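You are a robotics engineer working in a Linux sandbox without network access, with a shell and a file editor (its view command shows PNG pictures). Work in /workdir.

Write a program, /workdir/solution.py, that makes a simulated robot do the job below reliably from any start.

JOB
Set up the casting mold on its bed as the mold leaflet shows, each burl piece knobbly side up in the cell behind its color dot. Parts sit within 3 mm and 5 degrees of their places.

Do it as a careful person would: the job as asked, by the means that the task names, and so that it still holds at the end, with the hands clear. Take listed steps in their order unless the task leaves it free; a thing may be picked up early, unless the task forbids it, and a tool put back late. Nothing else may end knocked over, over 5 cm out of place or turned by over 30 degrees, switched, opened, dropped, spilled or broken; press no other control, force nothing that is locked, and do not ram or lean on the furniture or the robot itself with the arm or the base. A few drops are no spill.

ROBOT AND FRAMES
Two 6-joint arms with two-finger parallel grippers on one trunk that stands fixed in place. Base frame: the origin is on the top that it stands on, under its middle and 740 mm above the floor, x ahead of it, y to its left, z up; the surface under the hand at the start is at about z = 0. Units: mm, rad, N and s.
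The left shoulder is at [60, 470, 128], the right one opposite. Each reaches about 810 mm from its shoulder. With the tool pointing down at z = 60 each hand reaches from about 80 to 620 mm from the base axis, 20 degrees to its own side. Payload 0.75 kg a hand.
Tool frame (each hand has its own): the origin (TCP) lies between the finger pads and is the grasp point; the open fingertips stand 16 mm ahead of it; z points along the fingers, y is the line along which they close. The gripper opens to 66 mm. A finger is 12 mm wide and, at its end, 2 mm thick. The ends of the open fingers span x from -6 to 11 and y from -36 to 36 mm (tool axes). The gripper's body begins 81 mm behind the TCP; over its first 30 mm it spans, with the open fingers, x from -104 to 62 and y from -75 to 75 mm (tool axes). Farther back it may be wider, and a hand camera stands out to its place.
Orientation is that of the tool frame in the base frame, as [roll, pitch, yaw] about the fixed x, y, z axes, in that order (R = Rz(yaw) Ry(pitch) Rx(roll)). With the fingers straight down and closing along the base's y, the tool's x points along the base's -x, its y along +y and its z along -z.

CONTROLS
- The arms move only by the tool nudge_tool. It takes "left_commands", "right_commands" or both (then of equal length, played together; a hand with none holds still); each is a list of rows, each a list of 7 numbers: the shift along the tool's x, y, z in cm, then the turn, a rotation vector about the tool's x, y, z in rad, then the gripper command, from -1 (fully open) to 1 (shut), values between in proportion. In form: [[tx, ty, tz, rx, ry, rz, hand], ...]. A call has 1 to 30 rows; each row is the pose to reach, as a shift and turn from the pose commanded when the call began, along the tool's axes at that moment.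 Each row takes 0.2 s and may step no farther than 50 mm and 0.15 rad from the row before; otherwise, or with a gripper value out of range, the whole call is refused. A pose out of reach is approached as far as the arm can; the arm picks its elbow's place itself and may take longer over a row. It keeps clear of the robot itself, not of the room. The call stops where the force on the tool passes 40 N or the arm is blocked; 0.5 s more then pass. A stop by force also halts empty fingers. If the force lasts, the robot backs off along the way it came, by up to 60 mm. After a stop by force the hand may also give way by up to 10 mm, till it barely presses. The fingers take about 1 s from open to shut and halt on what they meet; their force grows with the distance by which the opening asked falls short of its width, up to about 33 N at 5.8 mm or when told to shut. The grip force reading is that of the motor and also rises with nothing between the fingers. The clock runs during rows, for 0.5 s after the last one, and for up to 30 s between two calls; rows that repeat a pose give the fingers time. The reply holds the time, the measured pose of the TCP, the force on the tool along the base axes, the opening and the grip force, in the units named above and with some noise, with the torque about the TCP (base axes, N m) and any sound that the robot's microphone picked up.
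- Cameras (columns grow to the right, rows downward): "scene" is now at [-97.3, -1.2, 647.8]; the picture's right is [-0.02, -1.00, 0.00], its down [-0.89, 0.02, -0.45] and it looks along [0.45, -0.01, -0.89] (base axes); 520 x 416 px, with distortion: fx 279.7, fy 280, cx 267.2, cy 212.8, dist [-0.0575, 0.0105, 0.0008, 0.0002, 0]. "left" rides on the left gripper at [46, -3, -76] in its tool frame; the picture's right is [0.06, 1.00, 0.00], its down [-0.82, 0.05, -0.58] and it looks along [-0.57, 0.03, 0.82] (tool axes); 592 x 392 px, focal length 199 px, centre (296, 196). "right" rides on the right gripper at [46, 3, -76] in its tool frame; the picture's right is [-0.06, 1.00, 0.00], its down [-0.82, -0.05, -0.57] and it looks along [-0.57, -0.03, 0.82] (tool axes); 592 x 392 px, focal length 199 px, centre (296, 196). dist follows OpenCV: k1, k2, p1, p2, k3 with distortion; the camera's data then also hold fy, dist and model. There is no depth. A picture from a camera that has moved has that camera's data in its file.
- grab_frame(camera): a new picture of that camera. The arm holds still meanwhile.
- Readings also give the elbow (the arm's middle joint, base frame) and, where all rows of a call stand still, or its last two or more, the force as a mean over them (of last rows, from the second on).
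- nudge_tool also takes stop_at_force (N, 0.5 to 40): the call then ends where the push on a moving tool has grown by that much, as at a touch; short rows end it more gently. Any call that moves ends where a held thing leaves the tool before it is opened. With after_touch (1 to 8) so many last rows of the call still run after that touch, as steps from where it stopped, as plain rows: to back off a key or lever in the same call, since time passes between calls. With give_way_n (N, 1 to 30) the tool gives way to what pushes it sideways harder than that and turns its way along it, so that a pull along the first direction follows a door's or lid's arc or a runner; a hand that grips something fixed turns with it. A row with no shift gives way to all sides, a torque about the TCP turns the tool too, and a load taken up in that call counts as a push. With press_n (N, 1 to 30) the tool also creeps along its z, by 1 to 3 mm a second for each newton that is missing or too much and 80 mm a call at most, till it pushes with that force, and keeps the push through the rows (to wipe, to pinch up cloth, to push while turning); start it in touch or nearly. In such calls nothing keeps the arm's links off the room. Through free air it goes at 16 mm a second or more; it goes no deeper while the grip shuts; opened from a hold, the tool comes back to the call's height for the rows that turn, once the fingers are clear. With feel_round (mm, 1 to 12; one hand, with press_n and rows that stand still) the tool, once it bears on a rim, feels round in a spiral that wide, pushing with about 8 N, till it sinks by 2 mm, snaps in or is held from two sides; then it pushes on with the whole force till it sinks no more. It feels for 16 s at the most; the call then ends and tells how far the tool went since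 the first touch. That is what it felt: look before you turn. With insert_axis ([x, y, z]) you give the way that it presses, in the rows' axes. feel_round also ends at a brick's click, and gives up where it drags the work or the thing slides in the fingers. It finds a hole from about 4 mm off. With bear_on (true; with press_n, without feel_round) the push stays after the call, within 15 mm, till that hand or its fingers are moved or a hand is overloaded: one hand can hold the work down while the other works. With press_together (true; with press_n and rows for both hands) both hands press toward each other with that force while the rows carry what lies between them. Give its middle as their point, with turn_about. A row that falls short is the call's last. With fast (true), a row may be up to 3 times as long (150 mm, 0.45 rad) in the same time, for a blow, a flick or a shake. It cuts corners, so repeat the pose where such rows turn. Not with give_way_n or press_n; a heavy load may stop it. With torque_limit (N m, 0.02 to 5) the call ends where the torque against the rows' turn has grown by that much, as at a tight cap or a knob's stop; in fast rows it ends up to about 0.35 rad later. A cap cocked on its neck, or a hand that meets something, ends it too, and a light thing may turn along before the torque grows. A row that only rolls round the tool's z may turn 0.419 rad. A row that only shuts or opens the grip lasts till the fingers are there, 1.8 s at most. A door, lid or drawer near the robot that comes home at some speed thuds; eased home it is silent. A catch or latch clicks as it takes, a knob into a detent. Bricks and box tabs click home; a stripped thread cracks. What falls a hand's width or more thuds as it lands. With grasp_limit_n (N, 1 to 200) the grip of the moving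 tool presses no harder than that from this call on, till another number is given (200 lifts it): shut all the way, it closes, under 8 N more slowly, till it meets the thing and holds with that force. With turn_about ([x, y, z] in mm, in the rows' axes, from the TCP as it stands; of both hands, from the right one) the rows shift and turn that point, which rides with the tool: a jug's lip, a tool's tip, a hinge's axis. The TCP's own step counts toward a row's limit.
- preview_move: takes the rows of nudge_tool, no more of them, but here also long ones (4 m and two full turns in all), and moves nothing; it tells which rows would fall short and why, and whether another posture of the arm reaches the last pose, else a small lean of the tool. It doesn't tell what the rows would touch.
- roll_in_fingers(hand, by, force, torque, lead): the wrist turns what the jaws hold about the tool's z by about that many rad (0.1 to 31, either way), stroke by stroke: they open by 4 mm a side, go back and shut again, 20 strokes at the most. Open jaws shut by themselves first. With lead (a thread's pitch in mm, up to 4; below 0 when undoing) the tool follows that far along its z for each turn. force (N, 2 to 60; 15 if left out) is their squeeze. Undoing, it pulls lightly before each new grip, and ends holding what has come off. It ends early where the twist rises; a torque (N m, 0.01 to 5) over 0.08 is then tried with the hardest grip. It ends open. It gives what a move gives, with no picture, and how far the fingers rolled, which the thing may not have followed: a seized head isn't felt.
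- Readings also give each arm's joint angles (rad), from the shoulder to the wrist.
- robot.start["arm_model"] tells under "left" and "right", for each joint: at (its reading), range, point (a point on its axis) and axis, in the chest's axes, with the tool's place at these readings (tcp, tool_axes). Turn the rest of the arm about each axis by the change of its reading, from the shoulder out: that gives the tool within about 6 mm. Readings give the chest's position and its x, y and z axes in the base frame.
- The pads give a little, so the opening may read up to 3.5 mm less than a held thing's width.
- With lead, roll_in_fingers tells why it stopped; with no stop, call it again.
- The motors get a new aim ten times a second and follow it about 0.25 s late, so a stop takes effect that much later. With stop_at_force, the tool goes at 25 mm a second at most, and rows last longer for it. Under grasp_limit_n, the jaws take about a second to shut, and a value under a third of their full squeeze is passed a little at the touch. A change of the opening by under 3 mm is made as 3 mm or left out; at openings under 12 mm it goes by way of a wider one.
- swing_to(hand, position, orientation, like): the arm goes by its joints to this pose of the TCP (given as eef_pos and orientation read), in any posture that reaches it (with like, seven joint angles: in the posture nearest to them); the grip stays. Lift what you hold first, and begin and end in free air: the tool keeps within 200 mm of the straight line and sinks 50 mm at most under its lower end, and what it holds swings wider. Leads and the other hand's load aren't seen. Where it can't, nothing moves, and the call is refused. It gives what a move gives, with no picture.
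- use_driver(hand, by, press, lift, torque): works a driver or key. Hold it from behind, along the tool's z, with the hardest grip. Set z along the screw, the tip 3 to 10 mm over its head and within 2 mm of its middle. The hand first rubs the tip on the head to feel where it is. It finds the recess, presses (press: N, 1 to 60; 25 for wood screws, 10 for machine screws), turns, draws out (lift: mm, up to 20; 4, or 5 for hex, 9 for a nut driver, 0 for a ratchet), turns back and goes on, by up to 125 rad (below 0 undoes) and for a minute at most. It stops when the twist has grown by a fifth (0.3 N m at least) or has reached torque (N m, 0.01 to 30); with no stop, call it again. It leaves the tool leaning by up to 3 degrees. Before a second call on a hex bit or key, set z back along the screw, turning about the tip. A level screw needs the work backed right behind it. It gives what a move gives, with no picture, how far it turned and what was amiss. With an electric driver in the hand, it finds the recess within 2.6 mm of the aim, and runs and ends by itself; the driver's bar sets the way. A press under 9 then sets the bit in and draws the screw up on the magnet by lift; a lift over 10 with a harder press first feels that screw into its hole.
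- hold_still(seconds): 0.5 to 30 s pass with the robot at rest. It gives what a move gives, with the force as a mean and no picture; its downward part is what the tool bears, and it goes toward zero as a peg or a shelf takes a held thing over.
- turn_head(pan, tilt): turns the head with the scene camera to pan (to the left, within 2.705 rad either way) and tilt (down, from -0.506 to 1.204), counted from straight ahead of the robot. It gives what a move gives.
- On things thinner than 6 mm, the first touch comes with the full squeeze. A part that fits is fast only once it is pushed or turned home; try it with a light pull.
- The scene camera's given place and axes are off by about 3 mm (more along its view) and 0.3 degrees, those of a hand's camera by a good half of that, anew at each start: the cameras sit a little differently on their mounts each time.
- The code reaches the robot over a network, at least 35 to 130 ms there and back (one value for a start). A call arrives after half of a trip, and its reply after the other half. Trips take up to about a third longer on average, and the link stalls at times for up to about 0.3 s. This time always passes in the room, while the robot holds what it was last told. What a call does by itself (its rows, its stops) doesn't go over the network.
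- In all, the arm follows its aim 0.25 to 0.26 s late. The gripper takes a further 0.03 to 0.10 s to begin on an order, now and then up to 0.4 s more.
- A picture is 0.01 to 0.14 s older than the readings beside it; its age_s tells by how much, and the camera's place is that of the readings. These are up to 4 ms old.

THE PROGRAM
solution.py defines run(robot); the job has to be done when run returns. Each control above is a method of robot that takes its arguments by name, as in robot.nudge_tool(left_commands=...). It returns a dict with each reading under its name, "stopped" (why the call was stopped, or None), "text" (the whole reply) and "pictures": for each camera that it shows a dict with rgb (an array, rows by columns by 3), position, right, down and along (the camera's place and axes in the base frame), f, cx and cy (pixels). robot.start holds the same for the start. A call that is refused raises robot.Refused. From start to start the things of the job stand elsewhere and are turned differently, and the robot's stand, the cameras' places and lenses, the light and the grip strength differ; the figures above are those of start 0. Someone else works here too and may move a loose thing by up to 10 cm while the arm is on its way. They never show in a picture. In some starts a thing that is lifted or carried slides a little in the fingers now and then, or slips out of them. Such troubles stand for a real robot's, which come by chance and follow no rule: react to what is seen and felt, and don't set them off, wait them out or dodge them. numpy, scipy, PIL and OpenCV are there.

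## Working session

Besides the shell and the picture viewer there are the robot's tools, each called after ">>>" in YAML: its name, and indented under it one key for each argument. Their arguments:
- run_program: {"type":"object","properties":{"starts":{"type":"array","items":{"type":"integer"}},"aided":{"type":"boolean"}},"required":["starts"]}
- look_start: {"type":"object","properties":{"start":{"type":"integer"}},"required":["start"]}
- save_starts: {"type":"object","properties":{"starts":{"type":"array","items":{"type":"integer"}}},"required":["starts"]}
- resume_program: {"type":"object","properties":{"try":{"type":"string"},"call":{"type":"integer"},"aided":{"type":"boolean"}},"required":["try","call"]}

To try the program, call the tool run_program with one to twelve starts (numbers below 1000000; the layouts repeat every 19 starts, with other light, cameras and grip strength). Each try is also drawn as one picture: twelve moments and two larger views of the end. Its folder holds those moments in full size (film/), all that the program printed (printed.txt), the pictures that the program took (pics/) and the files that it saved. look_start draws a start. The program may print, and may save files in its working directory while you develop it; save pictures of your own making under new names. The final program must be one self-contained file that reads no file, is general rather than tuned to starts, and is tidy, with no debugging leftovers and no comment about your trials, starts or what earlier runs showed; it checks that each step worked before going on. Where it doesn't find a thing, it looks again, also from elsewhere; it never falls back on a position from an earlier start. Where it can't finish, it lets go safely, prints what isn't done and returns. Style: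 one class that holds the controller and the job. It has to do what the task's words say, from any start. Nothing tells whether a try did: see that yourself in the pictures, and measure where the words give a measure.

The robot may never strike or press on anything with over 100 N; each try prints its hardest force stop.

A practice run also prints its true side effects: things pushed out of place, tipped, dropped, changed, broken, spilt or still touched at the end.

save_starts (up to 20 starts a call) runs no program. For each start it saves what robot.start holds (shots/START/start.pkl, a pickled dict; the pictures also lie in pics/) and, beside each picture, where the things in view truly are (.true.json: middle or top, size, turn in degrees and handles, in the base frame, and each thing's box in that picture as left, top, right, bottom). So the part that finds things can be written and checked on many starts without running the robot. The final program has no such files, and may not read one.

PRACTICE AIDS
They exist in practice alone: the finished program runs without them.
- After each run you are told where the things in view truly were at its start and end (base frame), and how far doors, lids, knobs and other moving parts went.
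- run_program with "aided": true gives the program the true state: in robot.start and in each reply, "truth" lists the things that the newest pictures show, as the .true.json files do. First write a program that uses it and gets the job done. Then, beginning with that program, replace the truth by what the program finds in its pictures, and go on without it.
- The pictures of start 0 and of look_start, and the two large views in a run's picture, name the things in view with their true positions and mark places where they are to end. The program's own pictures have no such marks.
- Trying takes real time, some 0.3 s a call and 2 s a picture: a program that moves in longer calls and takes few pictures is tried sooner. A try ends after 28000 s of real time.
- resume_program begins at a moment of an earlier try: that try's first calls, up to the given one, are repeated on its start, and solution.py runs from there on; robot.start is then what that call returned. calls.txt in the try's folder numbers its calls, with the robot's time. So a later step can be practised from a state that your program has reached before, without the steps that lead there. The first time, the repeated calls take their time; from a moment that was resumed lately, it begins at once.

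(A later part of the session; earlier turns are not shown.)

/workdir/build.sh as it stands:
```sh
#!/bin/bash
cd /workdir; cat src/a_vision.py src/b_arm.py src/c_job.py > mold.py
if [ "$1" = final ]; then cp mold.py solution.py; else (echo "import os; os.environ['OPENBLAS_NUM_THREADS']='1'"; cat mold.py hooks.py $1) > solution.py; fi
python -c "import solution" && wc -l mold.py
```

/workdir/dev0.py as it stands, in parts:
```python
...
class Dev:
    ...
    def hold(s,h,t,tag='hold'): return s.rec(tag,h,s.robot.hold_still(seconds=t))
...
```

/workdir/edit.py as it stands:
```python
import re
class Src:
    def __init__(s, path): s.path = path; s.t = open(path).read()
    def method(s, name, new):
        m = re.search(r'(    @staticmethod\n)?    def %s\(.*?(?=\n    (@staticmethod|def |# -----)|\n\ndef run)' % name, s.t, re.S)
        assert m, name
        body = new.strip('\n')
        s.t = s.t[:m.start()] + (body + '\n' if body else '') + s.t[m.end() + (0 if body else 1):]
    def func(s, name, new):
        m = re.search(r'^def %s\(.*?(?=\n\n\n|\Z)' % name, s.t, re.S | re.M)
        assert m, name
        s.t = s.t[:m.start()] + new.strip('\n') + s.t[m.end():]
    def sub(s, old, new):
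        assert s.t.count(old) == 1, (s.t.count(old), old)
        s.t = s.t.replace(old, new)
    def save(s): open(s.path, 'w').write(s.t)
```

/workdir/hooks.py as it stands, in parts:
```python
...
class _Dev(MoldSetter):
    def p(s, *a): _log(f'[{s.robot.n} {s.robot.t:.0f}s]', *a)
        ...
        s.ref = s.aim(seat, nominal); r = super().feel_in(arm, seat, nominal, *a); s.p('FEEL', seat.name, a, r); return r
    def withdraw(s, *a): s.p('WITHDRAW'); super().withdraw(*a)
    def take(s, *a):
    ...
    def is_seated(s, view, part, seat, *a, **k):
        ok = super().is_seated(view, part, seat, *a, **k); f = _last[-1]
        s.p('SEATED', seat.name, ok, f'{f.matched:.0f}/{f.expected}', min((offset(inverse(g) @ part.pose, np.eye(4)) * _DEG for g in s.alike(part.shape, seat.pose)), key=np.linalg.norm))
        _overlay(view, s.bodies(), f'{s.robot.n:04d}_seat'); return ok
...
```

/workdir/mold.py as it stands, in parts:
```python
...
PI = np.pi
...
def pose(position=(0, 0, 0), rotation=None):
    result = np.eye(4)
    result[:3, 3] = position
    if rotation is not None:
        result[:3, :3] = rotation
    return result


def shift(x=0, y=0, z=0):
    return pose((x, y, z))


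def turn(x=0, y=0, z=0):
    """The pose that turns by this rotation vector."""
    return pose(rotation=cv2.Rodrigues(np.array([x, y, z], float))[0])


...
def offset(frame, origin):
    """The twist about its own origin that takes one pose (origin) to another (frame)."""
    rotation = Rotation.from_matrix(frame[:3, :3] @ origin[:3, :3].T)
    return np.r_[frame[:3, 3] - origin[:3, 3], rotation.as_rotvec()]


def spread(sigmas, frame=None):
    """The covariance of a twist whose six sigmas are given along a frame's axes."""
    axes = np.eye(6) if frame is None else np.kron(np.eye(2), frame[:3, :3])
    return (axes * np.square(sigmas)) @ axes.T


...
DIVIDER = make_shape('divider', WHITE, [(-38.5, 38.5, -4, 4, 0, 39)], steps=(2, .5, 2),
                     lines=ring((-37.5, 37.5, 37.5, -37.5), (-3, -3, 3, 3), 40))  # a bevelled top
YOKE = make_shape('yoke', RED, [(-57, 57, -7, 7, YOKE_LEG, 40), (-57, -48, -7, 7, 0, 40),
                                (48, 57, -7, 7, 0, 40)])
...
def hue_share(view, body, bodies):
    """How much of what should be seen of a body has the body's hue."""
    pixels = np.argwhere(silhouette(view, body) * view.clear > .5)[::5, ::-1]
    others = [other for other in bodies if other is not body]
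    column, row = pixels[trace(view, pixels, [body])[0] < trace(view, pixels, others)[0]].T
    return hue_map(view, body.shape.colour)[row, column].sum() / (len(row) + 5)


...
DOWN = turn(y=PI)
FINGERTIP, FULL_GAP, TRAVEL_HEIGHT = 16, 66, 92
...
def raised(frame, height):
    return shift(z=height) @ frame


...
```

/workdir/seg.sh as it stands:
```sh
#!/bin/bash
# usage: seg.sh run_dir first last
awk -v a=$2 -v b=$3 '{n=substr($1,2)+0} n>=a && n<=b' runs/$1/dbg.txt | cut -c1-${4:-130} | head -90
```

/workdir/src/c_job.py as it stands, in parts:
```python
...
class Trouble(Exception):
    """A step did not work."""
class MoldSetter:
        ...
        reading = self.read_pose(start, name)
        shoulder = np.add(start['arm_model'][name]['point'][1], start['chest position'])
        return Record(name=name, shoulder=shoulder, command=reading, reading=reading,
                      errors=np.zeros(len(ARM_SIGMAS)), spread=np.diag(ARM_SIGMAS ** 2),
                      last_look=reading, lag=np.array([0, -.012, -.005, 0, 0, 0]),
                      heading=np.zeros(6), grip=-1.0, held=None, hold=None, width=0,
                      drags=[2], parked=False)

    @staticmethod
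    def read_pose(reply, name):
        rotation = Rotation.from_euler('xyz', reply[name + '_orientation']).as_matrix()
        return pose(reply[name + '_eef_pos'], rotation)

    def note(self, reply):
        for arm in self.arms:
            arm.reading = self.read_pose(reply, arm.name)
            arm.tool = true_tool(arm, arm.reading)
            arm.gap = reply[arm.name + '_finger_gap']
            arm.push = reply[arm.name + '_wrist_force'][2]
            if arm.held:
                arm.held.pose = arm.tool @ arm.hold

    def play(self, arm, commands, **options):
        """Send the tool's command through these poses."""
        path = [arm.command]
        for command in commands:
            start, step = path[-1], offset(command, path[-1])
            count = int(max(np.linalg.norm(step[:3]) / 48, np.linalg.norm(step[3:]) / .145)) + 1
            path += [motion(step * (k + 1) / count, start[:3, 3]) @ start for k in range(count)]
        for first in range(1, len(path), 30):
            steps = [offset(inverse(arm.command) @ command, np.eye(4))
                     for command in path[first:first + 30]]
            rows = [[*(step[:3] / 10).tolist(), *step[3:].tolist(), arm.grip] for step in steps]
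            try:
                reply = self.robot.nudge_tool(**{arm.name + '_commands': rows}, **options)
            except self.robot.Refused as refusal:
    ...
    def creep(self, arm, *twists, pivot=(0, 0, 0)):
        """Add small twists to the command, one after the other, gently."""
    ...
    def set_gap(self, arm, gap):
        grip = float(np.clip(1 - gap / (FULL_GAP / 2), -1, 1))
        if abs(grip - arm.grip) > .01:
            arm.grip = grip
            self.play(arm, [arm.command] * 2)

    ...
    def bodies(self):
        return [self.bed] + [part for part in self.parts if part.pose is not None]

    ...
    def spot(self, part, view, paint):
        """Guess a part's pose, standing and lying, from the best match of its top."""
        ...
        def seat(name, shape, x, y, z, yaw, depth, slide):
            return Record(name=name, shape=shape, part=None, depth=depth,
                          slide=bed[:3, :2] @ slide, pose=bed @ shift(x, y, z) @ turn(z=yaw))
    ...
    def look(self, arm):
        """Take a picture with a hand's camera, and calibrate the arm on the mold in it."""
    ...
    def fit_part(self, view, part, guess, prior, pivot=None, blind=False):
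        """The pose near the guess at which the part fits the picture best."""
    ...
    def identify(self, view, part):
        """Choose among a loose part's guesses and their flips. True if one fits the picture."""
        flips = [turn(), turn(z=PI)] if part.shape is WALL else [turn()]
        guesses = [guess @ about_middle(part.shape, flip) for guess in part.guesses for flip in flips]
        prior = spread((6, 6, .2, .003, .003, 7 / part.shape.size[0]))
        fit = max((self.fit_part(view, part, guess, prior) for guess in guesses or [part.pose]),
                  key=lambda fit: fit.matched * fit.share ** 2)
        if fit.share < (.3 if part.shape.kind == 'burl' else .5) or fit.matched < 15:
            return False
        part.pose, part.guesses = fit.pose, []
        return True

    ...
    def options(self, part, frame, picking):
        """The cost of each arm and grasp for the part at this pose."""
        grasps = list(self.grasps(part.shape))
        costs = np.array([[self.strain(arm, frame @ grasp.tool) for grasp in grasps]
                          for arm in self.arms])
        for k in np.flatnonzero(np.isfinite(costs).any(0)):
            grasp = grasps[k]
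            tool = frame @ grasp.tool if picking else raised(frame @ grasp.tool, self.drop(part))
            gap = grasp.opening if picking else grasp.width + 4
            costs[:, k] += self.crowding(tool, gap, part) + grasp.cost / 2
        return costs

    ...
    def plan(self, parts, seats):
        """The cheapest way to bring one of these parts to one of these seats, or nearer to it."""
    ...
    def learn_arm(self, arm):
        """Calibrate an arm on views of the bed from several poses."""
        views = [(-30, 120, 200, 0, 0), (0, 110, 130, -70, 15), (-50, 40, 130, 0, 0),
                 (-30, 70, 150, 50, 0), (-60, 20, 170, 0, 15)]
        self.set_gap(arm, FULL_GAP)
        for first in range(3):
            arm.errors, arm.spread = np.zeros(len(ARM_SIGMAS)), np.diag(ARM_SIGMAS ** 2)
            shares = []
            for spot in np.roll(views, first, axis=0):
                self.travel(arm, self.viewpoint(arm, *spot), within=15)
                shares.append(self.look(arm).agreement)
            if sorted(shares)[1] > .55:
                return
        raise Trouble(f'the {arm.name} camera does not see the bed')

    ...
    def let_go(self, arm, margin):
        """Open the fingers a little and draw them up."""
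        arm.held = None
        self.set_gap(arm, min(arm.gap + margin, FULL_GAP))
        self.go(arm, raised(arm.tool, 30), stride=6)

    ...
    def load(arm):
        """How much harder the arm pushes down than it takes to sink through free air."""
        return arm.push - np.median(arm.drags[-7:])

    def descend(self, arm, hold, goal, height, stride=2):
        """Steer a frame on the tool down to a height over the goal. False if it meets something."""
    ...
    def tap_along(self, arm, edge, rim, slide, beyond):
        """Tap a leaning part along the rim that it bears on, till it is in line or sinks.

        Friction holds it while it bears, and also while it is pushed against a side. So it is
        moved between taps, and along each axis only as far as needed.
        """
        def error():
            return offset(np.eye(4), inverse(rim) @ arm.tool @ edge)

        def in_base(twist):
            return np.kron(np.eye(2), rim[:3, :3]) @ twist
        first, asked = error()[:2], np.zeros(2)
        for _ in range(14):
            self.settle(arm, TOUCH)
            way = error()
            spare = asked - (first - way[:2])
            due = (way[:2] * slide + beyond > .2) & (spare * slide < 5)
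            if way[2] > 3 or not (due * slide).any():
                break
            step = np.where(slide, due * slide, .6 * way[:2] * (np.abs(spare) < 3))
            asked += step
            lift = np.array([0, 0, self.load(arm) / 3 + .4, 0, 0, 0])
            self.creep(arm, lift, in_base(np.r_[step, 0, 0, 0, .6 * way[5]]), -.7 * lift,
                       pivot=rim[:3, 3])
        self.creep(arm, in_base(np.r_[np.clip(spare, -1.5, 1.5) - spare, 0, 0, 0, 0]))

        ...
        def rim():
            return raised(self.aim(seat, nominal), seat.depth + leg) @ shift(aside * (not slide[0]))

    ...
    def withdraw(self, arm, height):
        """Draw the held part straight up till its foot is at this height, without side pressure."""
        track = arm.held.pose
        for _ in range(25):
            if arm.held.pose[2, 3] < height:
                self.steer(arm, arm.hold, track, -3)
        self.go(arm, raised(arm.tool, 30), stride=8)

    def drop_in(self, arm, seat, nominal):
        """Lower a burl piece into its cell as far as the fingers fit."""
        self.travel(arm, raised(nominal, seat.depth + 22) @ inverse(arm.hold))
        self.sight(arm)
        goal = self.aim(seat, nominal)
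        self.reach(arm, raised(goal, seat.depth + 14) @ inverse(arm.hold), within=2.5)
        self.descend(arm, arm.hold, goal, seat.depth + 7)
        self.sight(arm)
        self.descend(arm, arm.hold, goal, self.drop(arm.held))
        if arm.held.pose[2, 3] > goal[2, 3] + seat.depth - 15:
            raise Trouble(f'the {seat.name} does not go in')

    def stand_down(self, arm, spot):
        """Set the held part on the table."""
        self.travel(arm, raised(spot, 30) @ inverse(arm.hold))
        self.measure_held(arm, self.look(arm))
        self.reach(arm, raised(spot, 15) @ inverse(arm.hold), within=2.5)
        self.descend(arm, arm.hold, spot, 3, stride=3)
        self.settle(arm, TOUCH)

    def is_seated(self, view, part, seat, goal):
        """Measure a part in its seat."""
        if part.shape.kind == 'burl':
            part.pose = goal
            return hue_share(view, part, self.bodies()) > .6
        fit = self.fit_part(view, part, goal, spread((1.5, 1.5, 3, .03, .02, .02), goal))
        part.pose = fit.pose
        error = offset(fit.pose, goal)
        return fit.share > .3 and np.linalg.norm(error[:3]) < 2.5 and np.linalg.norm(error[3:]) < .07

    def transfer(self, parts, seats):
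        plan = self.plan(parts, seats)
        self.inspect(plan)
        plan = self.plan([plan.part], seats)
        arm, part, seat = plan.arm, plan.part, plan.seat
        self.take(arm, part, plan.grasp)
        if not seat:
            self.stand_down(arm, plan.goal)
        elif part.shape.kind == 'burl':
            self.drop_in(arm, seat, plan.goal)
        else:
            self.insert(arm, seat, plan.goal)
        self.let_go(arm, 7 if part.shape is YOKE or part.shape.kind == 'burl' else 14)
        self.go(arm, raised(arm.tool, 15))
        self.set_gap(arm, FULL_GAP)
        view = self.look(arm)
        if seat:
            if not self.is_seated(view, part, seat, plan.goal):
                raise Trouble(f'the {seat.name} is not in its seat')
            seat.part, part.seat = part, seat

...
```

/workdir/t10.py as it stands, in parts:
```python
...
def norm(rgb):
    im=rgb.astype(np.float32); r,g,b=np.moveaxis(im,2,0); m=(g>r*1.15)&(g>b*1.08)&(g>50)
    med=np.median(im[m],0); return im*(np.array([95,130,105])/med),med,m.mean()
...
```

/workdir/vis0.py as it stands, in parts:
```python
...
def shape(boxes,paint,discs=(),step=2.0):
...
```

>>> run_program:
  starts: [4,1,2,3,5,6]
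  aided: true

```text
start 4: the program ran to its end; ended at 1044 s after 660 calls; force stops 0; side effects: none; picture: runs/016_start4/film.png
truly, at the start (base frame, mm): slotted side wall middle [258.0, 218.0, 23.0], turned -79.0 degrees; red clamp yoke middle [487.0, 367.0, 20.0], turned -46.0 degrees; slotted side wall middle [139.0, 72.0, 23.0], turned -109.0 degrees; red clamp yoke middle [384.0, 81.0, 20.0], turned 159.0 degrees; white mold divider middle [102.0, -56.0, 25.0], turned -87.0 degrees; white mold divider middle [105.0, -100.0, 25.0], turned -87.0 degrees; white mold divider middle [107.0, -144.0, 25.0], turned -87.0 degrees; white mold divider middle [110.0, -188.0, 25.0], turned -87.0 degrees; blue burl piece middle [402.0, -266.0, 17.0], turned -88.0 degrees; orange burl piece middle [210.0, -369.0, 17.0], turned 146.0 degrees; purple burl piece middle [360.0, -114.0, 17.0], turned 143.0 degrees; mold leaflet middle [523.0, 65.0, 133.0], turned -90.0 degrees; divider holder middle [106.0, -122.0, 8.0], turned -87.0 degrees
truly, at the end (base frame, mm): slotted side wall middle [219.0, -1.0, 31.0], turned -90.0 degrees; red clamp yoke middle [487.0, 367.0, 20.0], turned -46.0 degrees; slotted side wall middle [301.0, -1.0, 31.0], turned 90.0 degrees; red clamp yoke middle [384.0, 81.0, 20.0], turned 159.0 degrees; white mold divider middle [260.0, 19.0, 34.0], turned 90.0 degrees; white mold divider middle [105.0, -102.0, 25.0], turned -86.0 degrees; white mold divider middle [261.0, -20.0, 34.0], turned -90.0 degrees; white mold divider middle [260.0, -57.0, 34.0], turned -90.0 degrees; blue burl piece middle [402.0, -266.0, 17.0], turned -88.0 degrees; orange burl piece middle [210.0, -369.0, 17.0], turned 146.0 degrees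; purple burl piece middle [360.0, -114.0, 17.0], turned 143.0 degrees; white oil strainer middle [253.0, 490.0, 21.0], turned -90.0 degrees; red exhaust valve middle [253.0, 535.0, 17.0], turned -90.0 degrees; small steel washer middle [195.0, 555.0, 21.0], turned -90.0 degrees; short green vane middle [253.0, 580.0, 20.0], turned 0.0 degrees; pump parts board middle [225.0, 595.0, 12.0], turned -90.0 degrees
Trouble: the divider 3 is not in its seat
Trouble: the divider 3 is not in its seat
Trouble: the divider 3 is not in its seat
Trouble: the divider 3 is not in its seat
cpu 27 calls 660

start 1: the program ran to its end; ended at 1441 s after 921 calls; force stops 0; side effects: none; picture: runs/016_start1/film.png
truly, at the start (base frame, mm): slotted side wall middle [228.0, 264.0, 23.0], turned -44.0 degrees; red clamp yoke middle [539.0, 343.0, 20.0], turned 159.0 degrees; slotted side wall middle [360.0, 315.0, 23.0], turned 93.0 degrees; red clamp yoke middle [384.0, 149.0, 20.0], turned -156.0 degrees; white mold divider middle [117.0, -165.0, 25.0], turned -58.0 degrees; white mold divider middle [140.0, -203.0, 25.0], turned -58.0 degrees; white mold divider middle [164.0, -240.0, 25.0], turned -58.0 degrees; white mold divider middle [187.0, -277.0, 25.0], turned -58.0 degrees; blue burl piece middle [295.0, -294.0, 17.0], turned 34.0 degrees; orange burl piece middle [378.0, -269.0, 17.0], turned 174.0 degrees; purple burl piece middle [344.0, -177.0, 17.0], turned -148.0 degrees; divider holder middle [152.0, -221.0, 8.0], turned -58.0 degrees; mold leaflet middle [583.0, -40.0, 133.0], turned -87.0 degrees; white oil strainer middle [303.0, 490.0, 21.0], turned -90.0 degrees
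truly, at the end (base frame, mm): slotted side wall middle [119.0, 57.0, 23.0], turned 99.0 degrees; red clamp yoke middle [539.0, 343.0, 20.0], turned 159.0 degrees; slotted side wall middle [269.0, 0.0, 31.0], turned 90.0 degrees; red clamp yoke middle [384.0, 149.0, 20.0], turned -156.0 degrees; white mold divider middle [117.0, -165.0, 25.0], turned -58.0 degrees; white mold divider middle [140.0, -203.0, 25.0], turned -58.0 degrees; white mold divider middle [164.0, -240.0, 25.0], turned -58.0 degrees; white mold divider middle [187.0, -277.0, 25.0], turned -58.0 degrees; blue burl piece middle [295.0, -294.0, 17.0], turned 34.0 degrees; orange burl piece middle [378.0, -269.0, 17.0], turned 174.0 degrees; purple burl piece middle [344.0, -177.0, 17.0], turned -148.0 degrees; small steel washer middle [245.0, 555.0, 21.0], turned -90.0 degrees; white oil strainer middle [303.0, 490.0, 21.0], turned -90.0 degrees; red exhaust valve middle [303.0, 535.0, 17.0], turned -90.0 degrees; short green vane middle [303.0, 580.0, 20.0], turned 0.0 degrees; small steel washer middle [245.0, 615.0, 21.0], turned -90.0 degrees
Trouble: the near wall is not in its seat
Trouble: the far wall does not go in
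Trouble: the far wall does not go in
Trouble: the near wall is not in its seat
cpu 38 calls 921

start 2: the program ran to its end; ended at 2017 s after 1290 calls; force stops 0; side effects: none; picture: runs/016_start2/film.png
truly, at the start (base frame, mm): slotted side wall middle [144.0, 266.0, 23.0], turned -154.0 degrees; red clamp yoke middle [313.0, 278.0, 20.0], turned -22.0 degrees; slotted side wall middle [143.0, 122.0, 23.0], turned 52.0 degrees; red clamp yoke middle [519.0, 361.0, 20.0], turned 98.0 degrees; white mold divider middle [249.0, -150.0, 25.0], turned -101.0 degrees; white mold divider middle [241.0, -193.0, 25.0], turned -101.0 degrees; white mold divider middle [232.0, -237.0, 25.0], turned -101.0 degrees; white mold divider middle [223.0, -280.0, 25.0], turned -101.0 degrees; blue burl piece middle [452.0, -198.0, 17.0], turned -103.0 degrees; orange burl piece middle [349.0, -212.0, 17.0], turned 85.0 degrees; purple burl piece middle [346.0, -141.0, 17.0], turned -89.0 degrees; divider holder middle [236.0, -215.0, 8.0], turned -101.0 degrees; mold leaflet middle [589.0, 65.0, 133.0], turned -87.0 degrees
truly, at the end (base frame, mm): slotted side wall middle [351.0, 50.0, 31.0], turned 90.0 degrees; red clamp yoke middle [313.0, 278.0, 20.0], turned -22.0 degrees; slotted side wall middle [269.0, 50.0, 31.0], turned -90.0 degrees; red clamp yoke middle [519.0, 361.0, 20.0], turned 98.0 degrees; white mold divider middle [310.0, 107.0, 34.0], turned -90.0 degrees; white mold divider middle [310.0, 69.0, 34.0], turned 89.0 degrees; white mold divider middle [310.0, -7.0, 34.0], turned -90.0 degrees; white mold divider middle [310.0, 31.0, 34.0], turned 89.0 degrees; blue burl piece middle [452.0, -198.0, 17.0], turned -103.0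 degrees; orange burl piece middle [349.0, -212.0, 17.0], turned 85.0 degrees; purple burl piece middle [346.0, -141.0, 17.0], turned -89.0 degrees; white oil strainer middle [303.0, 540.0, 21.0], turned -90.0 degrees; small steel washer middle [245.0, 605.0, 21.0], turned -90.0 degrees; red exhaust valve middle [303.0, 585.0, 17.0], turned -90.0 degrees; short green vane middle [303.0, 630.0, 20.0], turned 0.0 degrees; pump parts board middle [275.0, 645.0, 12.0], turned -90.0 degrees
Trouble: the divider 3 is not in its seat
Trouble: the divider 3 does not go in
Trouble: the divider 3 does not go in
Trouble: the divider 2 is not in its seat
cpu 37 calls 1290

start 3: the program ran to its end; ended at 1687 s after 1053 calls; force stops 0; side effects: none; picture: runs/016_start3/film.png
truly, at the start (base frame, mm): slotted side wall middle [443.0, 374.0, 23.0], turned -177.0 degrees; red clamp yoke middle [452.0, 270.0, 20.0], turned 128.0 degrees; slotted side wall middle [284.0, 268.0, 23.0], turned -72.0 degrees; red clamp yoke middle [394.0, 182.0, 20.0], turned 102.0 degrees; white mold divider middle [241.0, -158.0, 25.0], turned -86.0 degrees; white mold divider middle [245.0, -201.0, 25.0], turned -86.0 degrees; white mold divider middle [248.0, -245.0, 25.0], turned -86.0 degrees; white mold divider middle [251.0, -289.0, 25.0], turned -86.0 degrees; blue burl piece middle [336.0, -175.0, 17.0], turned 144.0 degrees; orange burl piece middle [459.0, -294.0, 17.0], turned 150.0 degrees; purple burl piece middle [417.0, -52.0, 17.0], turned -26.0 degrees; divider holder middle [246.0, -223.0, 8.0], turned -86.0 degrees; mold leaflet middle [580.0, -9.0, 133.0], turned -93.0 degrees; white oil strainer middle [303.0, 540.0, 21.0], turned -90.0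 degrees
truly, at the end (base frame, mm): slotted side wall middle [351.0, 49.0, 31.0], turned 90.0 degrees; red clamp yoke middle [452.0, 270.0, 20.0], turned 128.0 degrees; slotted side wall middle [269.0, 49.0, 31.0], turned -90.0 degrees; red clamp yoke middle [394.0, 182.0, 20.0], turned 102.0 degrees; white mold divider middle [157.0, 4.0, 20.0], turned -11.0 degrees; white mold divider middle [244.0, -201.0, 25.0], turned -86.0 degrees; white mold divider middle [310.0, -7.0, 34.0], turned -90.0 degrees; white mold divider middle [310.0, 107.0, 34.0], turned 90.0 degrees; blue burl piece middle [336.0, -175.0, 17.0], turned 144.0 degrees; orange burl piece middle [459.0, -294.0, 17.0], turned 150.0 degrees; purple burl piece middle [417.0, -52.0, 17.0], turned -26.0 degrees; white oil strainer middle [303.0, 540.0, 21.0], turned -90.0 degrees; red exhaust valve middle [303.0, 585.0, 17.0], turned -90.0 degrees; short green vane middle [303.0, 630.0, 20.0], turned 0.0 degrees; pump parts board middle [275.0, 645.0, 12.0], turned -90.0 degrees; short green vane middle [303.0, 670.0, 20.0], turned 0.0 degrees
Trouble: the divider 4 is not in its seat
Trouble: the divider 4 does not go in
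Trouble: the divider 1 is not in its seat
Trouble: the divider 4 does not go in
cpu 32 calls 1053

start 5: the program ran to its end; ended at 1232 s after 778 calls; force stops 0; side effects: none; picture: runs/016_start5/film.png
truly, at the start (base frame, mm): slotted side wall middle [221.0, 323.0, 23.0], turned -88.0 degrees; red clamp yoke middle [312.0, 347.0, 20.0], turned 136.0 degrees; slotted side wall middle [157.0, 208.0, 23.0], turned 90.0 degrees; red clamp yoke middle [283.0, 174.0, 20.0], turned 103.0 degrees; white mold divider middle [145.0, -170.0, 25.0], turned -111.0 degrees; white mold divider middle [130.0, -211.0, 25.0], turned -111.0 degrees; white mold divider middle [114.0, -252.0, 25.0], turned -111.0 degrees; white mold divider middle [98.0, -293.0, 25.0], turned -111.0 degrees; blue burl piece middle [300.0, -275.0, 17.0], turned -68.0 degrees; orange burl piece middle [220.0, -328.0, 17.0], turned 159.0 degrees; purple burl piece middle [278.0, -178.0, 17.0], turned -73.0 degrees; mold leaflet middle [532.0, 5.0, 133.0], turned -81.0 degrees; divider holder middle [122.0, -231.0, 8.0], turned -111.0 degrees
truly, at the end (base frame, mm): slotted side wall middle [301.0, -1.0, 31.0], turned 90.0 degrees; red clamp yoke middle [312.0, 347.0, 20.0], turned 136.0 degrees; slotted side wall middle [219.0, -1.0, 31.0], turned -90.0 degrees; red clamp yoke middle [283.0, 174.0, 20.0], turned 103.0 degrees; white mold divider middle [259.0, -57.0, 34.0], turned -90.0 degrees; white mold divider middle [260.0, -19.0, 34.0], turned 90.0 degrees; white mold divider middle [260.0, 19.0, 34.0], turned -90.0 degrees; white mold divider middle [260.0, 56.0, 34.0], turned -90.0 degrees; blue burl piece middle [300.0, -275.0, 17.0], turned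 -68.0 degrees; orange burl piece middle [220.0, -328.0, 17.0], turned 159.0 degrees; purple burl piece middle [278.0, -178.0, 17.0], turned -73.0 degrees; white oil strainer middle [253.0, 490.0, 21.0], turned -90.0 degrees; red exhaust valve middle [253.0, 535.0, 17.0], turned -90.0 degrees; small steel washer middle [195.0, 555.0, 21.0], turned -90.0 degrees; short green vane middle [253.0, 580.0, 20.0], turned 0.0 degrees; pump parts board middle [225.0, 595.0, 12.0], turned -90.0 degrees
Trouble: the divider 1 is not in its seat
Trouble: the divider 1 is not in its seat
Trouble: no way to bring the burl to its place
Trouble: no way to bring the burl to its place
cpu 32 calls 778

start 6: the program ran to its end; ended at 1936 s after 1176 calls; force stops 0; side effects: none; picture: runs/016_start6/film.png
truly, at the start (base frame, mm): slotted side wall middle [203.0, 266.0, 23.0], turned -125.0 degrees; red clamp yoke middle [127.0, 93.0, 20.0], turned 66.0 degrees; slotted side wall middle [368.0, 120.0, 23.0], turned -45.0 degrees; red clamp yoke middle [353.0, 382.0, 20.0], turned 131.0 degrees; white mold divider middle [115.0, -188.0, 25.0], turned -56.0 degrees; white mold divider middle [139.0, -225.0, 25.0], turned -56.0 degrees; white mold divider middle [164.0, -262.0, 25.0], turned -56.0 degrees; white mold divider middle [188.0, -298.0, 25.0], turned -56.0 degrees; blue burl piece middle [302.0, -227.0, 17.0], turned -147.0 degrees; orange burl piece middle [229.0, -429.0, 17.0], turned 156.0 degrees; purple burl piece middle [393.0, -88.0, 17.0], turned -58.0 degrees; mold leaflet middle [561.0, 62.0, 133.0], turned -89.0 degrees; divider holder middle [151.0, -243.0, 8.0], turned -56.0 degrees
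truly, at the end (base frame, mm): slotted side wall middle [219.0, -1.0, 31.0], turned -90.0 degrees; red clamp yoke middle [127.0, 93.0, 20.0], turned 66.0 degrees; slotted side wall middle [301.0, 0.0, 31.0], turned 90.0 degrees; red clamp yoke middle [353.0, 382.0, 20.0], turned 131.0 degrees; white mold divider middle [260.0, -57.0, 34.0], turned -90.0 degrees; white mold divider middle [260.0, -19.0, 34.0], turned 90.0 degrees; white mold divider middle [260.0, 57.0, 34.0], turned 89.0 degrees; white mold divider middle [259.0, 18.0, 34.0], turned 90.0 degrees; blue burl piece middle [302.0, -227.0, 17.0], turned -147.0 degrees; orange burl piece middle [229.0, -429.0, 17.0], turned 156.0 degrees; purple burl piece middle [393.0, -88.0, 17.0], turned -58.0 degrees; white oil strainer middle [253.0, 490.0, 21.0], turned -90.0 degrees; red exhaust valve middle [253.0, 535.0, 17.0], turned -90.0 degrees; small steel washer middle [195.0, 555.0, 21.0], turned -90.0 degrees; short green vane middle [253.0, 580.0, 20.0], turned 0.0 degrees; pump parts board middle [225.0, 595.0, 12.0], turned -90.0 degrees
Trouble: the divider 3 is not in its seat
Trouble: the divider 3 does not go in
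Trouble: the divider 3 does not go in
Trouble: the divider 2 is not in its seat
cpu 38 calls 1176
```

```bash
cd /workdir && for s in 1 2 3 4 5 6; do echo == $s; grep -E "SEATED|SLID|TEXT" runs/016_start$s/dbg.txt | cut -c1-150 | head -12; done
```

```text
== 1
[61 97s]   SLID wall ['43/129', '81/124'] change [3.3 3.6 0.4] truth-est [-4.1 -4.  -0.7] tilt 10 (10)
[292 491s]   SLID wall ['53/118', '83/119'] change [1.3 3.7 0.5] truth-est [-3.8 -3.1 -0.5] tilt 9 (9)
[339 570s] SEATED near wall False 203/268 [-3.87  0.21  2.38  0.31 -0.91 -0.07]
[633 956s]   SLID wall ['63/136', '84/124'] change [-1.   5.  -1.6] truth-est [-3.3 -9.4 -0.8] tilt 10 (10)
[682 1041s]   SLID wall ['62/122', '86/125'] change [-3.2 -0.1 -3.4] truth-est [-3.8 -7.5 -0.3] tilt 10 (10)
[734 1128s]   SLID wall ['71/126', '85/127'] change [-2.8 -0.4 -3.3] truth-est [-3.3 -6.3 -0.1] tilt 10 (10)
[785 1215s]   SLID wall ['68/121', '83/126'] change [-0.6  4.3 -1.2] truth-est [-3.2 -6.3 -0.9] tilt 10 (10)
[877 1370s]   SLID wall ['64/125', '88/141'] change [-2.5 -0.5 -2.8] truth-est [-4.1 -4.7 -1.1] tilt 10 (10)
[917 1434s] SEATED near wall False 149/210 [-4.23  5.63  5.63  7.51  1.07 -0.05]
== 2
[95 144s] SEATED near wall True 187/195 [0.23 0.37 0.36 0.26 0.38 0.  ]
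[159 252s] SEATED far wall True 175/187 [-0.03  0.49  1.25  0.46 -0.4   0.1 ]
[239 376s] SEATED divider 4 True 85/93 [ 0.28  0.8   1.05 -0.04 -0.35  0.17]
[319 499s] SEATED divider 3 False 65/72 [ 0.11 -0.92  5.04  0.65 -0.27  0.43]
[812 1275s] SEATED divider 1 True 60/69 [ 0.09  0.77 -1.61 -0.39 -0.26 -0.75]
[1286 2011s] SEATED divider 2 False 62/71 [ 0.05  0.65 -3.98 -0.28 -0.15 -0.27]
== 3
[98 154s] SEATED near wall True 120/143 [-0.05 -0.06 -0.17 -0.3  -0.02 -0.06]
[161 259s] SEATED far wall True 168/191 [-0.39 -0.08  0.41 -0.15 -0.31 -0.04]
[245 395s] SEATED divider 4 False 63/70 [ 0.11 -0.26 -3.41  0.18 -0.33 -0.14]
[702 1132s] SEATED divider 1 False 51/55 [ 0.05 -0.86 -4.9   0.9  -0.15  0.14]
== 4
[103 163s] SEATED near wall True 163/174 [-0.1   0.52  0.54  0.8   0.15 -0.05]
[169 272s] SEATED far wall True 136/143 [ 0.04  0.3   0.72  0.4  -0.26 -0.05]
[250 399s] SEATED divider 4 True 64/70 [-0.08 -0.54  0.55  0.28  0.24  0.04]
[335 537s] SEATED divider 3 False 61/71 [-0.01 -0.9  -2.52  0.54  0.03 -0.07]
[415 659s] SEATED divider 3 False 64/71 [-0.04  1.12 -3.99 -0.65  0.12  0.38]
[497 789s] SEATED divider 2 True 63/69 [-0.06  0.58  1.4  -0.32  0.16  0.49]
[574 913s] SEATED divider 3 False 61/72 [ 0.06 -1.02 -3.14  0.62 -0.19  0.3 ]
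[655 1036s] SEATED divider 3 False 58/66 [-0.04 -1.42 -2.73 -0.3   0.12  0.17]
== 5
[192 309s] SEATED near wall True 181/195 [-0.39  0.01  1.08  0.29  0.54 -0.11]
[257 417s] SEATED far wall True 168/185 [ 0.12 -0.14  1.72 -0.74 -0.44  0.04]
[336 540s] SEATED divider 4 True 64/71 [ 0.13  0.53  0.7  -0.27 -0.39 -0.9 ]
[413 660s] SEATED divider 3 True 63/71 [-0.11 -0.71  0.52  0.36  0.32 -0.23]
[480 764s]   SLID divider ['188/250', '258/307'] change [ 1.1 -0.2  3.4] truth-est [ 0.1 -4.8 -1. ] tilt 11 (10)
[526 834s] SEATED divider 2 True 88/97 [ 0.21  0.67  1.44 -0.39 -0.63 -0.93]
[602 956s] SEATED divider 1 False 78/85 [-0.42  0.86  3.46 -0.31 -0.02  0.06]
[686 1088s] SEATED divider 1 False 63/72 [ 0.08  0.82 -3.37 -0.46 -0.23  0.21]
[771 1221s] SEATED divider 1 True 64/73 [ 0.01  0.79 -1.57 -0.4  -0.02  0.23]
== 6
[101 160s] SEATED near wall True 281/294 [ 0.47  0.22 -0.07  0.23  0.03 -0.11]
[158 245s] SEATED far wall True 304/312 [-0.51  0.12  0.06  0.13  0.06 -0.02]
[230 361s] SEATED divider 4 True 62/70 [-0.1  -0.69  0.96  0.36  0.3  -0.02]
[312 493s] SEATED divider 3 False 63/71 [ 0.02  0.49 -3.86 -0.36 -0.07  0.22]
[1093 1793s] SEATED divider 1 True 65/71 [-0.05 -0.72 -2.19  0.34  0.14  0.04]
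[1172 1929s] SEATED divider 2 False 65/72 [ 0.01  0.94 -6.84 -0.61 -0.03  0.35]
```

```bash
cd /workdir && grep -E "ident wall|plan wall|survey" runs/016_start1/dbg.txt | cut -c1-170 | head -12; grep -hE "ident wall" runs/016_start[2-6]/dbg.txt | cut -c1-100 | head -22; ls runs/016_start1/dbg | head -20 | tr '\n' ' '
```

```text
[4 8s] survey [314.01   2.6 ] [('wall', ([364, 319, 23], 1)), ('wall', ([230, 268, 23], 1)), ('divider', ([191, -278, 25], 1)), ('divider', ([168, -240, 25], 1)), ('divid
[35 54s] plan wall [364. 319.] left near wall cost 8 lean 10 w 12.0 0.1s
[38 60s]   ident wall True ['253/265', '330/382'] [  -3.3    -0.49    0.11   -0.07   -0.02 -179.95] z 0.1 up [ 0.04  0.01 57.3 ]
[38 60s] plan wall [360. 319.] left near wall cost 8 lean 10 w 12.0 0.1s
[42 69s]   ident wall True ['114/169'] [ 1.26 -1.5   0.16 -0.05 -0.03  0.17] z 0.3 up [ 0.02  0.06 57.3 ]
[343 577s] survey [314.01   2.6 ] [('wall', ([270, 1, 37], 1)), ('wall', ([230, 268, 23], 1)), ('divider', ([191, -278, 25], 1)), ('divider', ([143, -203, 25], 1)), ('div
[343 577s] plan wall [230. 268.] left near wall cost 9 lean -12 w 12.0 0.1s
[346 582s]   ident wall True ['155/267', '178/220'] [  -0.01   -1.31    0.15    0.02    0.01 -179.88] z 0.1 up [-0.01 -0.01 57.3 ]
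[346 582s] plan wall [230. 266.] left far wall cost 12 lean -24 w 12.0 0.1s
[350 586s]   ident wall True ['199/230'] [-0.2  -0.01  0.02  0.02 -0.    0.01] z 0.2 up [-0.02 -0.03 57.3 ]
[471 740s] survey [314.01   2.6 ] [('wall', ([158, 7, 23], 1)), ('wall', ([270, 1, 37], 1)), ('divider', ([192, -278, 25], 1)), ('divider', ([168, -240, 25], 1)), ('divid
[471 740s] plan wall [158.   7.] left far wall cost 9 lean 20 w 12.0 0.1s
[38 55s]   ident wall True ['188/201', '162/213'] [-0.36  0.27 -0.08 -0.12  0.06  0.09] z -0.1 up [ 
[40 56s]   ident wall True ['187/199'] [ 0.01  0.13 -0.02 -0.05  0.02 -0.04] z -0.1 up [ 0.08  0.16 
[99 150s]   ident wall True ['132/193', '164/181'] [  -0.29    0.4     0.      0.16    0.06 -179.99]
[104 159s]   ident wall True ['183/189'] [-0.    0.05 -0.07 -0.07  0.08 -0.1 ] z -0.1 up [-0.03  0.0
[38 57s]   ident wall True ['102/155', '179/206'] [  -2.56   -0.67   -0.      0.31    0.01 -179.72] 
[42 65s]   ident wall True ['178/195'] [ 2.42  0.42  0.18 -0.03 -0.05 -0.01] z 0.2 up [-0.24  0.03 5
[102 161s]   ident wall True ['132/197', '157/183'] [ -2.11  -1.75   0.11   0.01   0.02 179.98] z 0.
[106 169s]   ident wall True ['279/292'] [ 0.29  1.52  0.31 -0.09 -0.18 -0.12] z 0.4 up [-0.18  0.1 
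[38 60s]   ident wall True ['130/180', '191/206'] [   0.56    0.42    0.13    0.14    0.02 -179.92] 
[42 68s]   ident wall True ['160/176'] [ 0.21  0.55  0.1  -0.   -0.03 -0.02] z 0.2 up [-0.12 -0.01 5
[107 167s]   ident wall True ['103/162', '123/145'] [ -1.24   0.21   0.31   0.05   0.19 179.88] z 0.
[112 177s]   ident wall True ['132/146'] [ 0.24  1.4   0.23  0.16 -0.03 -0.02] z 0.5 up [ 0.01 -0.04
[38 56s]   ident wall True ['178/203', '149/230'] [ 0.76  0.58 -0.05 -0.12 -0.08 -0.02] z -0.0 up [-
[40 58s]   ident wall True ['176/196'] [ 0.04  0.5  -0.13 -0.21 -0.07 -0.  ] z -0.2 up [-0.15  0.33 
[196 314s]   ident wall True ['146/223', '174/203'] [   0.14   -1.29    0.18    0.08   -0.09 -179.85
[200 322s]   ident wall True ['192/223'] [ 0.14  2.95  0.14 -0.08 -0.12  0.02] z 0.3 up [-0.17  0.14
[38 57s]   ident wall True ['132/177', '180/190'] [ -1.72   1.19   0.04   0.04   0.04 179.96] z 0.0 
[42 66s]   ident wall True ['168/195'] [ 1.68 -1.19  0.11 -0.04  0.01  0.15] z 0.1 up [ 0.04  0.06 5
[105 165s]   ident wall True ['117/170', '114/134'] [ -1.35   1.68  -0.08   0.11  -0.1  179.92] z -0
[109 169s]   ident wall True ['186/208'] [ 0.59  0.02  0.23 -0.08 -0.09  0.03] z 0.2 up [-0.02  0.02
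0004_scene.jpg 0007_right.jpg 0010_right.jpg 0013_right.jpg 0016_right.jpg 0019_right.jpg 0023_left.jpg 0026_left.jpg 0029_left.jpg 0032_left.jpg 0035_left.jpg 0038_id.jpg 0038_left.jpg 0042_id.jpg 0042_left.jpg 0061_left.jpg 0068_left.jpg 0097_left.jpg 0106_left.jpg 0145_left.jpg 
```

```bash
cd /workdir && for s in 2 3 4 5 6; do echo == $s; grep -E "FEEL|SEATED|RECOVER" runs/016_start$s/dbg.txt | awk '/FEEL/{printf "%s", ($NF=="True"?"+":"-")} /SEATED/{printf " S[%s%s] ", substr($4,1,1),substr($5,1,1)} /RECOVER/{printf " R "} END{print ""}'; done; grep -E "FEEL|SEATED|TAP|TEXT|plan" runs/016_start5/dbg.txt | cut -c1-120 | head -14;  grep -h "held divider" runs/016_start[2-6]/dbg.txt | sed 's/.*held divider//' | awk 'NR%9==0' | head -20
```

```text
== 2
+ S[nw] + S[fw] + S[d4] + S[d3]  R -------- R + S[d1] -------- R + S[d2]  R 
== 3
+ S[nw] + S[fw] + S[d4]  R -------- R + S[d1]  R -------- R 
== 4
+ S[nw] + S[fw] + S[d4] + S[d3]  R + S[d3]  R + S[d2] + S[d3]  R + S[d3]  R 
== 5
--+ S[nw] + S[fw] + S[d4] + S[d3] -+ S[d2] + S[d1]  R + S[d1]  R + S[d1]  R  R 
== 6
+ S[nw] + S[fw] + S[d4] + S[d3]  R -------- R -------- R + S[d1] + S[d2]  R 
[35 52s] plan wall [156. 214.] left near wall cost 7 lean 0 w 12.0 0.1s
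[38 56s] plan wall [156. 214.] left near wall cost 7 lean 0 w 12.0 0.1s
[86 136s]   TAP 13 calls -1.4 2.3 7.4 9.7 0.2 0.2 => -0.7 2.3 5.2 9.9 0.6 0.1
[90 143s] FEEL near wall (0, 0) False
[131 210s]   TAP 14 calls -1.2 2.2 7.4 9.7 0.4 0.1 => 0.1 2.1 4.7 9.6 1.1 0.2
[136 219s] FEEL near wall (0.4, 0) False
[183 296s]   TAP 18 calls -1.3 2.8 7.2 9.7 0.3 0.2 => 0.5 0.9 0.6 10.0 0.5 -0.1
[187 303s] FEEL near wall (0, 0.9) True
[192 309s] SEATED near wall True 181/195 [-0.39  0.01  1.08  0.29  0.54 -0.11]
[192 309s] plan wall [219. 330.] left far wall cost 17 lean 0 w 12.0 0.1s
[196 314s] plan wall [219. 328.] left far wall cost 9 lean 20 w 12.0 0.0s
[246 401s]   TAP 12 calls 0.6 1.5 6.9 9.6 -0.3 0.3 => -0.3 1.1 6.0 9.9 -0.4 0.1
[250 409s] FEEL far wall (0, 0) True
[257 417s] SEATED far wall True 168/185 [ 0.12 -0.14  1.72 -0.74 -0.44  0.04]
 ['155/200', '157/200'] change [0.1 0.  0.1] truth-est [ 1.1 -0.7 -0.3] tilt 10 (10)
 ['133/200', '144/200'] change [ 0.1 -0.1  0.1] truth-est [ 0.7 -0.5  0.5] tilt 11 (11)
 ['195/275', '203/275'] change [ 0.1 -0.1  0.1] truth-est [1.1 0.3 0.4] tilt 10 (10)
 ['207/275', '212/275'] change [0.  0.1 0.2] truth-est [0.8 0.2 1.9] tilt 10 (9)
 ['209/250', '221/250'] change [ 0.4 -0.5  0.4] truth-est [-2.1 -3.   0. ] tilt 10 (10)
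 ['216/250', '215/250'] change [0.1 0.  0.1] truth-est [-1.5 -3.5  0.4] tilt 10 (10)
 ['213/277', '216/286'] change [-0. -0. -0.] truth-est [-0.5 -3.4  0.5] tilt 10 (10)
 ['223/250', '223/250'] change [-0.  -0.2 -0.1] truth-est [-2.4 -3.4  0.2] tilt 9 (9)
 ['194/214', '193/214'] change [ 0.2 -0.3 -0.3] truth-est [ 7.3  5.1 -0. ] tilt 10 (10)
 ['179/213', '183/213'] change [ 0. -0.  0.] truth-est [ 6.5  4.9 -0. ] tilt 10 (9)
 ['181/250', '191/250'] change [-0.1 -0.1 -0.1] truth-est [ 0.2 -5.3 -0.8] tilt 10 (10)
 ['142/215', '189/220'] change [ 0.7 -0.9  0.9] truth-est [-0.5 -1.9 -0.6] tilt 10 (10)
 ['180/214', '181/215'] change [ 0.2 -0.1  0.2] truth-est [-0.2 -1.3 -0.3] tilt 10 (10)
 ['189/214', '189/214'] change [ 0.2 -0.   0.2] truth-est [-0.2 -1.1 -0.7] tilt 0 (0)
 ['215/250', '215/250'] change [-0.1 -0.3 -0.3] truth-est [-0.5 -0.7  0.2] tilt 9 (9)
 ['176/219', '174/216'] change [-0.  -0.3 -0.2] truth-est [ 0.1 -1.9  0.4] tilt 10 (10)
```

```bash
cd /workdir && ./seg.sh 016_start5 70 91 | cut -c1-110
```

```text
[70 104s]     creep 0.5 -0.3 -1.5 0.0 0.0 -0.1 -> -1.8 1.3 9.1 9.7 0.2 0.1 load 0.1
[71 106s]     creep 0.3 0.0 -1.5 0.0 0.0 0.0 -> -1.3 1.6 8.4 9.7 0.2 0.2 load 0.6
[72 107s]     creep 0.0 0.3 -1.2 0.0 0.0 0.0 -> -1.4 2.2 7.9 9.7 0.2 0.2 load 1.6
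[73 108s]     creep -0.3 0.3 -0.7 0.0 0.0 0.0 -> -1.4 2.3 7.4 9.7 0.2 0.2 load 0.1
[74 110s]     creep 0.0 0.0 -1.0 0.0 0.0 0.0 -> -1.1 2.6 5.7 9.6 0.2 0.1 load 0.0
[75 112s]     creep 0.0 0.0 -1.0 0.0 0.0 0.0 -> -1.1 2.6 5.6 9.6 0.2 0.1 load 0.6
[76 113s]     creep 0.0 0.0 -1.0 0.0 0.0 0.0 -> -1.0 2.6 5.3 9.6 0.2 0.1 load 2.7
[77 116s]     creep -1.0 -1.0 0.4 0.0 0.0 -0.1 -> -1.0 2.6 5.3 9.6 0.2 0.1 load 4.0
[78 119s]     creep -1.0 -1.0 0.5 0.0 0.0 -0.1 -> -1.0 2.6 5.3 9.6 0.2 0.1 load 0.8
[79 120s]     creep 0.0 0.0 -1.0 0.0 0.0 0.0 -> -1.0 2.5 5.3 9.6 0.2 0.1 load 4.1
[80 123s]     creep -1.0 -1.0 0.5 0.0 0.0 -0.0 -> -0.7 2.2 5.3 9.6 0.2 0.3 load 0.0
[81 124s]     creep 0.0 0.0 -1.0 0.0 0.0 0.0 -> -0.7 2.3 5.2 9.6 0.2 0.2 load 4.4
[82 127s]     creep -1.0 -1.0 0.6 0.0 0.0 -0.1 -> -0.7 2.1 5.2 9.6 0.5 0.2 load 0.7
[83 129s]     creep 0.0 0.0 -1.0 0.0 0.0 0.0 -> -0.7 2.1 5.2 9.6 0.5 0.2 load 5.5
[84 132s]     creep -1.0 -1.0 0.7 0.0 0.0 -0.1 -> -0.8 2.3 5.2 9.9 0.6 0.1 load 7.8
[85 134s]     creep -1.0 -1.0 0.9 0.0 0.0 -0.1 -> -0.7 2.3 5.2 9.9 0.6 0.1 load 4.6
[86 136s]     creep 4.5 3.8 0.0 0.0 0.0 0.0 -> -0.7 2.3 5.2 9.9 0.6 0.1 load 9.0
[86 136s]   TAP 13 calls -1.4 2.3 7.4 9.7 0.2 0.2 => -0.7 2.3 5.2 9.9 0.6 0.1
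[87 138s]     creep -1.8 -0.7 0.0 0.0 2.8 0.0 -> -0.6 1.8 5.2 7.6 0.4 -0.5 load 1.8
[88 140s]     creep -1.5 -0.6 -1.7 0.0 3.3 0.4 -> -0.4 0.5 5.4 4.1 0.1 0.0 load 3.2
[89 142s]     creep -0.5 -0.5 -1.3 0.0 2.8 0.0 -> -0.3 0.5 6.1 1.0 0.2 -0.0 load 5.5
[90 143s]     creep -0.6 -0.5 -0.5 0.0 0.7 0.0 -> -0.5 0.5 6.1 0.5 0.5 0.0 load 7.6
[90 143s] FEEL near wall (0, 0) False
[90 143s] WITHDRAW
[91 145s]     creep 0.0 0.0 3.0 0.0 0.0 0.0 -> -0.4 0.5 6.1 0.4 0.6 0.0 load 2.7
```

```bash
cd /workdir && cat > e4.py <<'E'
from edit import Src
s = Src('src/c_job.py')
s.sub("""            lift = np.array([0, 0, self.load(arm) / 3 + .4, 0, 0, 0])
            self.creep(arm, lift, in_base(np.r_[step, 0, 0, 0, .6 * way[5]]), -.7 * lift,
                       pivot=rim[:3, 3])
""", """            self.creep(arm, (0, 0, self.load(arm) / 3 + 2, 0, 0, 0),
                       in_base(np.r_[step, 0, 0, 0, .6 * way[5]]), np.zeros(6),
                       (0, 0, -2, 0, 0, 0), pivot=rim[:3, 3])
""")
s.sub("""        fit = max((self.fit_part(view, part, guess, prior) for guess in guesses or [part.pose]),
                  key=lambda fit: fit.matched * fit.share ** 2)
""", """        fit = max((self.fit_part(view, part, guess, prior) for guess in guesses),
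                  key=lambda fit: fit.matched / (fit.expected + 15))
""")
s.sub("for guess in part.guesses for flip in flips]", "\n                   for guess in part.guesses or [part.pose] for flip in flips]")
s.sub("flip) \n", "flip)\n")
s.sub("if fit.share < (.3 if part.shape.kind == 'burl' else .5) or fit.matched < 15:", "if fit.share < (.4 if part.shape.kind == 'burl' else .5) or fit.matched < 15:")
s.method('grasps', '''
    @staticmethod
    def grasps(shape):
        """Ways to hold an upright part: the tool's pose in its frame, the width, and a cost.

        The fingers do not fit beside a burl piece in its cell, so it is let go from a height.
        """
        depth, places = {'wall': (26, (0, -38, 38)), 'divider': (21, (5,)), 'yoke': (13, (12,)),
                         'burl': (13, (0,))}[shape.kind]
        for quarter in range(0, 4, 1 if shape.kind == 'burl' else 2):
            width = shape.size[1 - quarter % 2]
            drop = (24, 17)[quarter % 2] if shape.kind == 'burl' else 0
            for lean in np.radians((0, 10, 20, 30, -12, -24)):
                for place in places:
                    tool = (shift(z=shape.size[2] - depth) @ turn(z=quarter * PI / 2)
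                            @ shift(x=-place) @ turn(y=-lean) @ DOWN @ shift(z=-FINGERTIP))
                    cost = (12 if lean < 0 else 5) * abs(lean) + abs(place) / 12 + 8 * (drop > 20)
                    yield Record(tool=tool, width=width, cost=cost, drop=drop,
                                 opening=min(width + 24, FULL_GAP))
''')
s.sub("""raised(frame @ grasp.tool, self.drop(part))
            gap = grasp.opening if picking else grasp.width + 4
""", """raised(frame @ grasp.tool, grasp.drop)
            gap = grasp.opening if picking else grasp.width
""")
s.method('drop', '')
s.sub("def drop_in(self, arm, seat, nominal):", "def drop_in(self, arm, seat, nominal, drop):")
s.sub("""        self.descend(arm, arm.hold, goal, self.drop(arm.held))
        if arm.held.pose[2, 3] > goal[2, 3] + seat.depth - 15:""", """        self.descend(arm, arm.hold, goal, drop + max(arm.hold[2, 3] - arm.first_hold[2, 3], 0) * 0)
        if arm.held.pose[2, 3] > goal[2, 3] + seat.depth - 10:""")
s.sub("""        self.descend(arm, arm.hold, goal, drop + max(arm.hold[2, 3] - arm.first_hold[2, 3], 0) * 0)
""", """        self.descend(arm, arm.hold, goal, drop)
""")
s.sub("self.drop_in(arm, seat, plan.goal)", "self.drop_in(arm, seat, plan.goal, plan.grasp.drop)")
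s.sub("""        self.set_gap(arm, FULL_GAP)
        if not self.identify(self.look(arm), part):
            raise Trouble(f'the {part.shape.kind} has moved')
""", """        self.set_gap(arm, FULL_GAP)
        before = part.pose
        if not self.identify(self.look(arm), part) or abs(offset(part.pose, before)[5]) > .3:
            raise Trouble(f'the {part.shape.kind} is not as it was seen')
""")
s.sub("""        fit = self.fit_part(view, part, goal, spread((1.5, 1.5, 3, .03, .02, .02), goal))
""", """        sigmas = (1, .7, .3, .01, .005, .01) if part.shape is DIVIDER else (1.5, 1.5, 3, .03, .02, .02)
        fit = self.fit_part(view, part, goal, spread(sigmas, goal))
""")
s.sub("return fit.share > .3 and np.linalg.norm(error[:3]) < 2.5", "return fit.share > .5 and np.linalg.norm(error[:3]) < 2.5")
s.sub("self.let_go(arm, 7 if part.shape is YOKE or part.shape.kind == 'burl' else 14)", "self.let_go(arm, 5 if part.shape.kind == 'burl' else 7 if part.shape is YOKE else 14)")
s.save()
s = Src('hooks.py')
s.sub("""        s.p('SEATED', seat.name, ok, f'{f.matched:.0f}/{f.expected}',""", """        s.p('SEATED', seat.name, ok, f'{f.matched:.0f}/{f.expected}' if part.shape.kind != 'burl' else '%.2f' % hue_share(view, part, s.bodies()),""")
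s.save()
E
python e4.py && ./build.sh && cat > res.sh <<'E'
#!/bin/bash
# usage: res.sh NNN : compact course of each start of a batch
for d in runs/$1_start*; do echo -n "${d#runs/}: "; grep -E "FEEL|SEATED|RECOVER|SLID|^\[[0-9]+\] TEXT|RELAY" $d/dbg.txt | awk '/FEEL/{printf "%s", ($NF=="True"?"+":"-")} /SEATED/{printf "%s%s%s ", substr($4,1,1),substr($5,1,1),(/True/?"":"!")} /RECOVER/{printf "R%s] ",$1} /SLID/{printf "~"} /TEXT/{printf "T"} /RELAY/{printf "relay "} END{print ""}'; done
E
chmod +x res.sh; python - <<'E'
from edit import Src
s = Src('/workdir/hooks.py')
s.sub("    def withdraw(s, *a):", "    def stand_down(s, arm, spot, *a): s.p('RELAY', spot[:2, 3]); s.ref = spot; super().stand_down(arm, spot, *a)\n    def withdraw(s, *a):")
s.save()
E
./build.sh
```

```text
1284 mold.py
1284 mold.py
```

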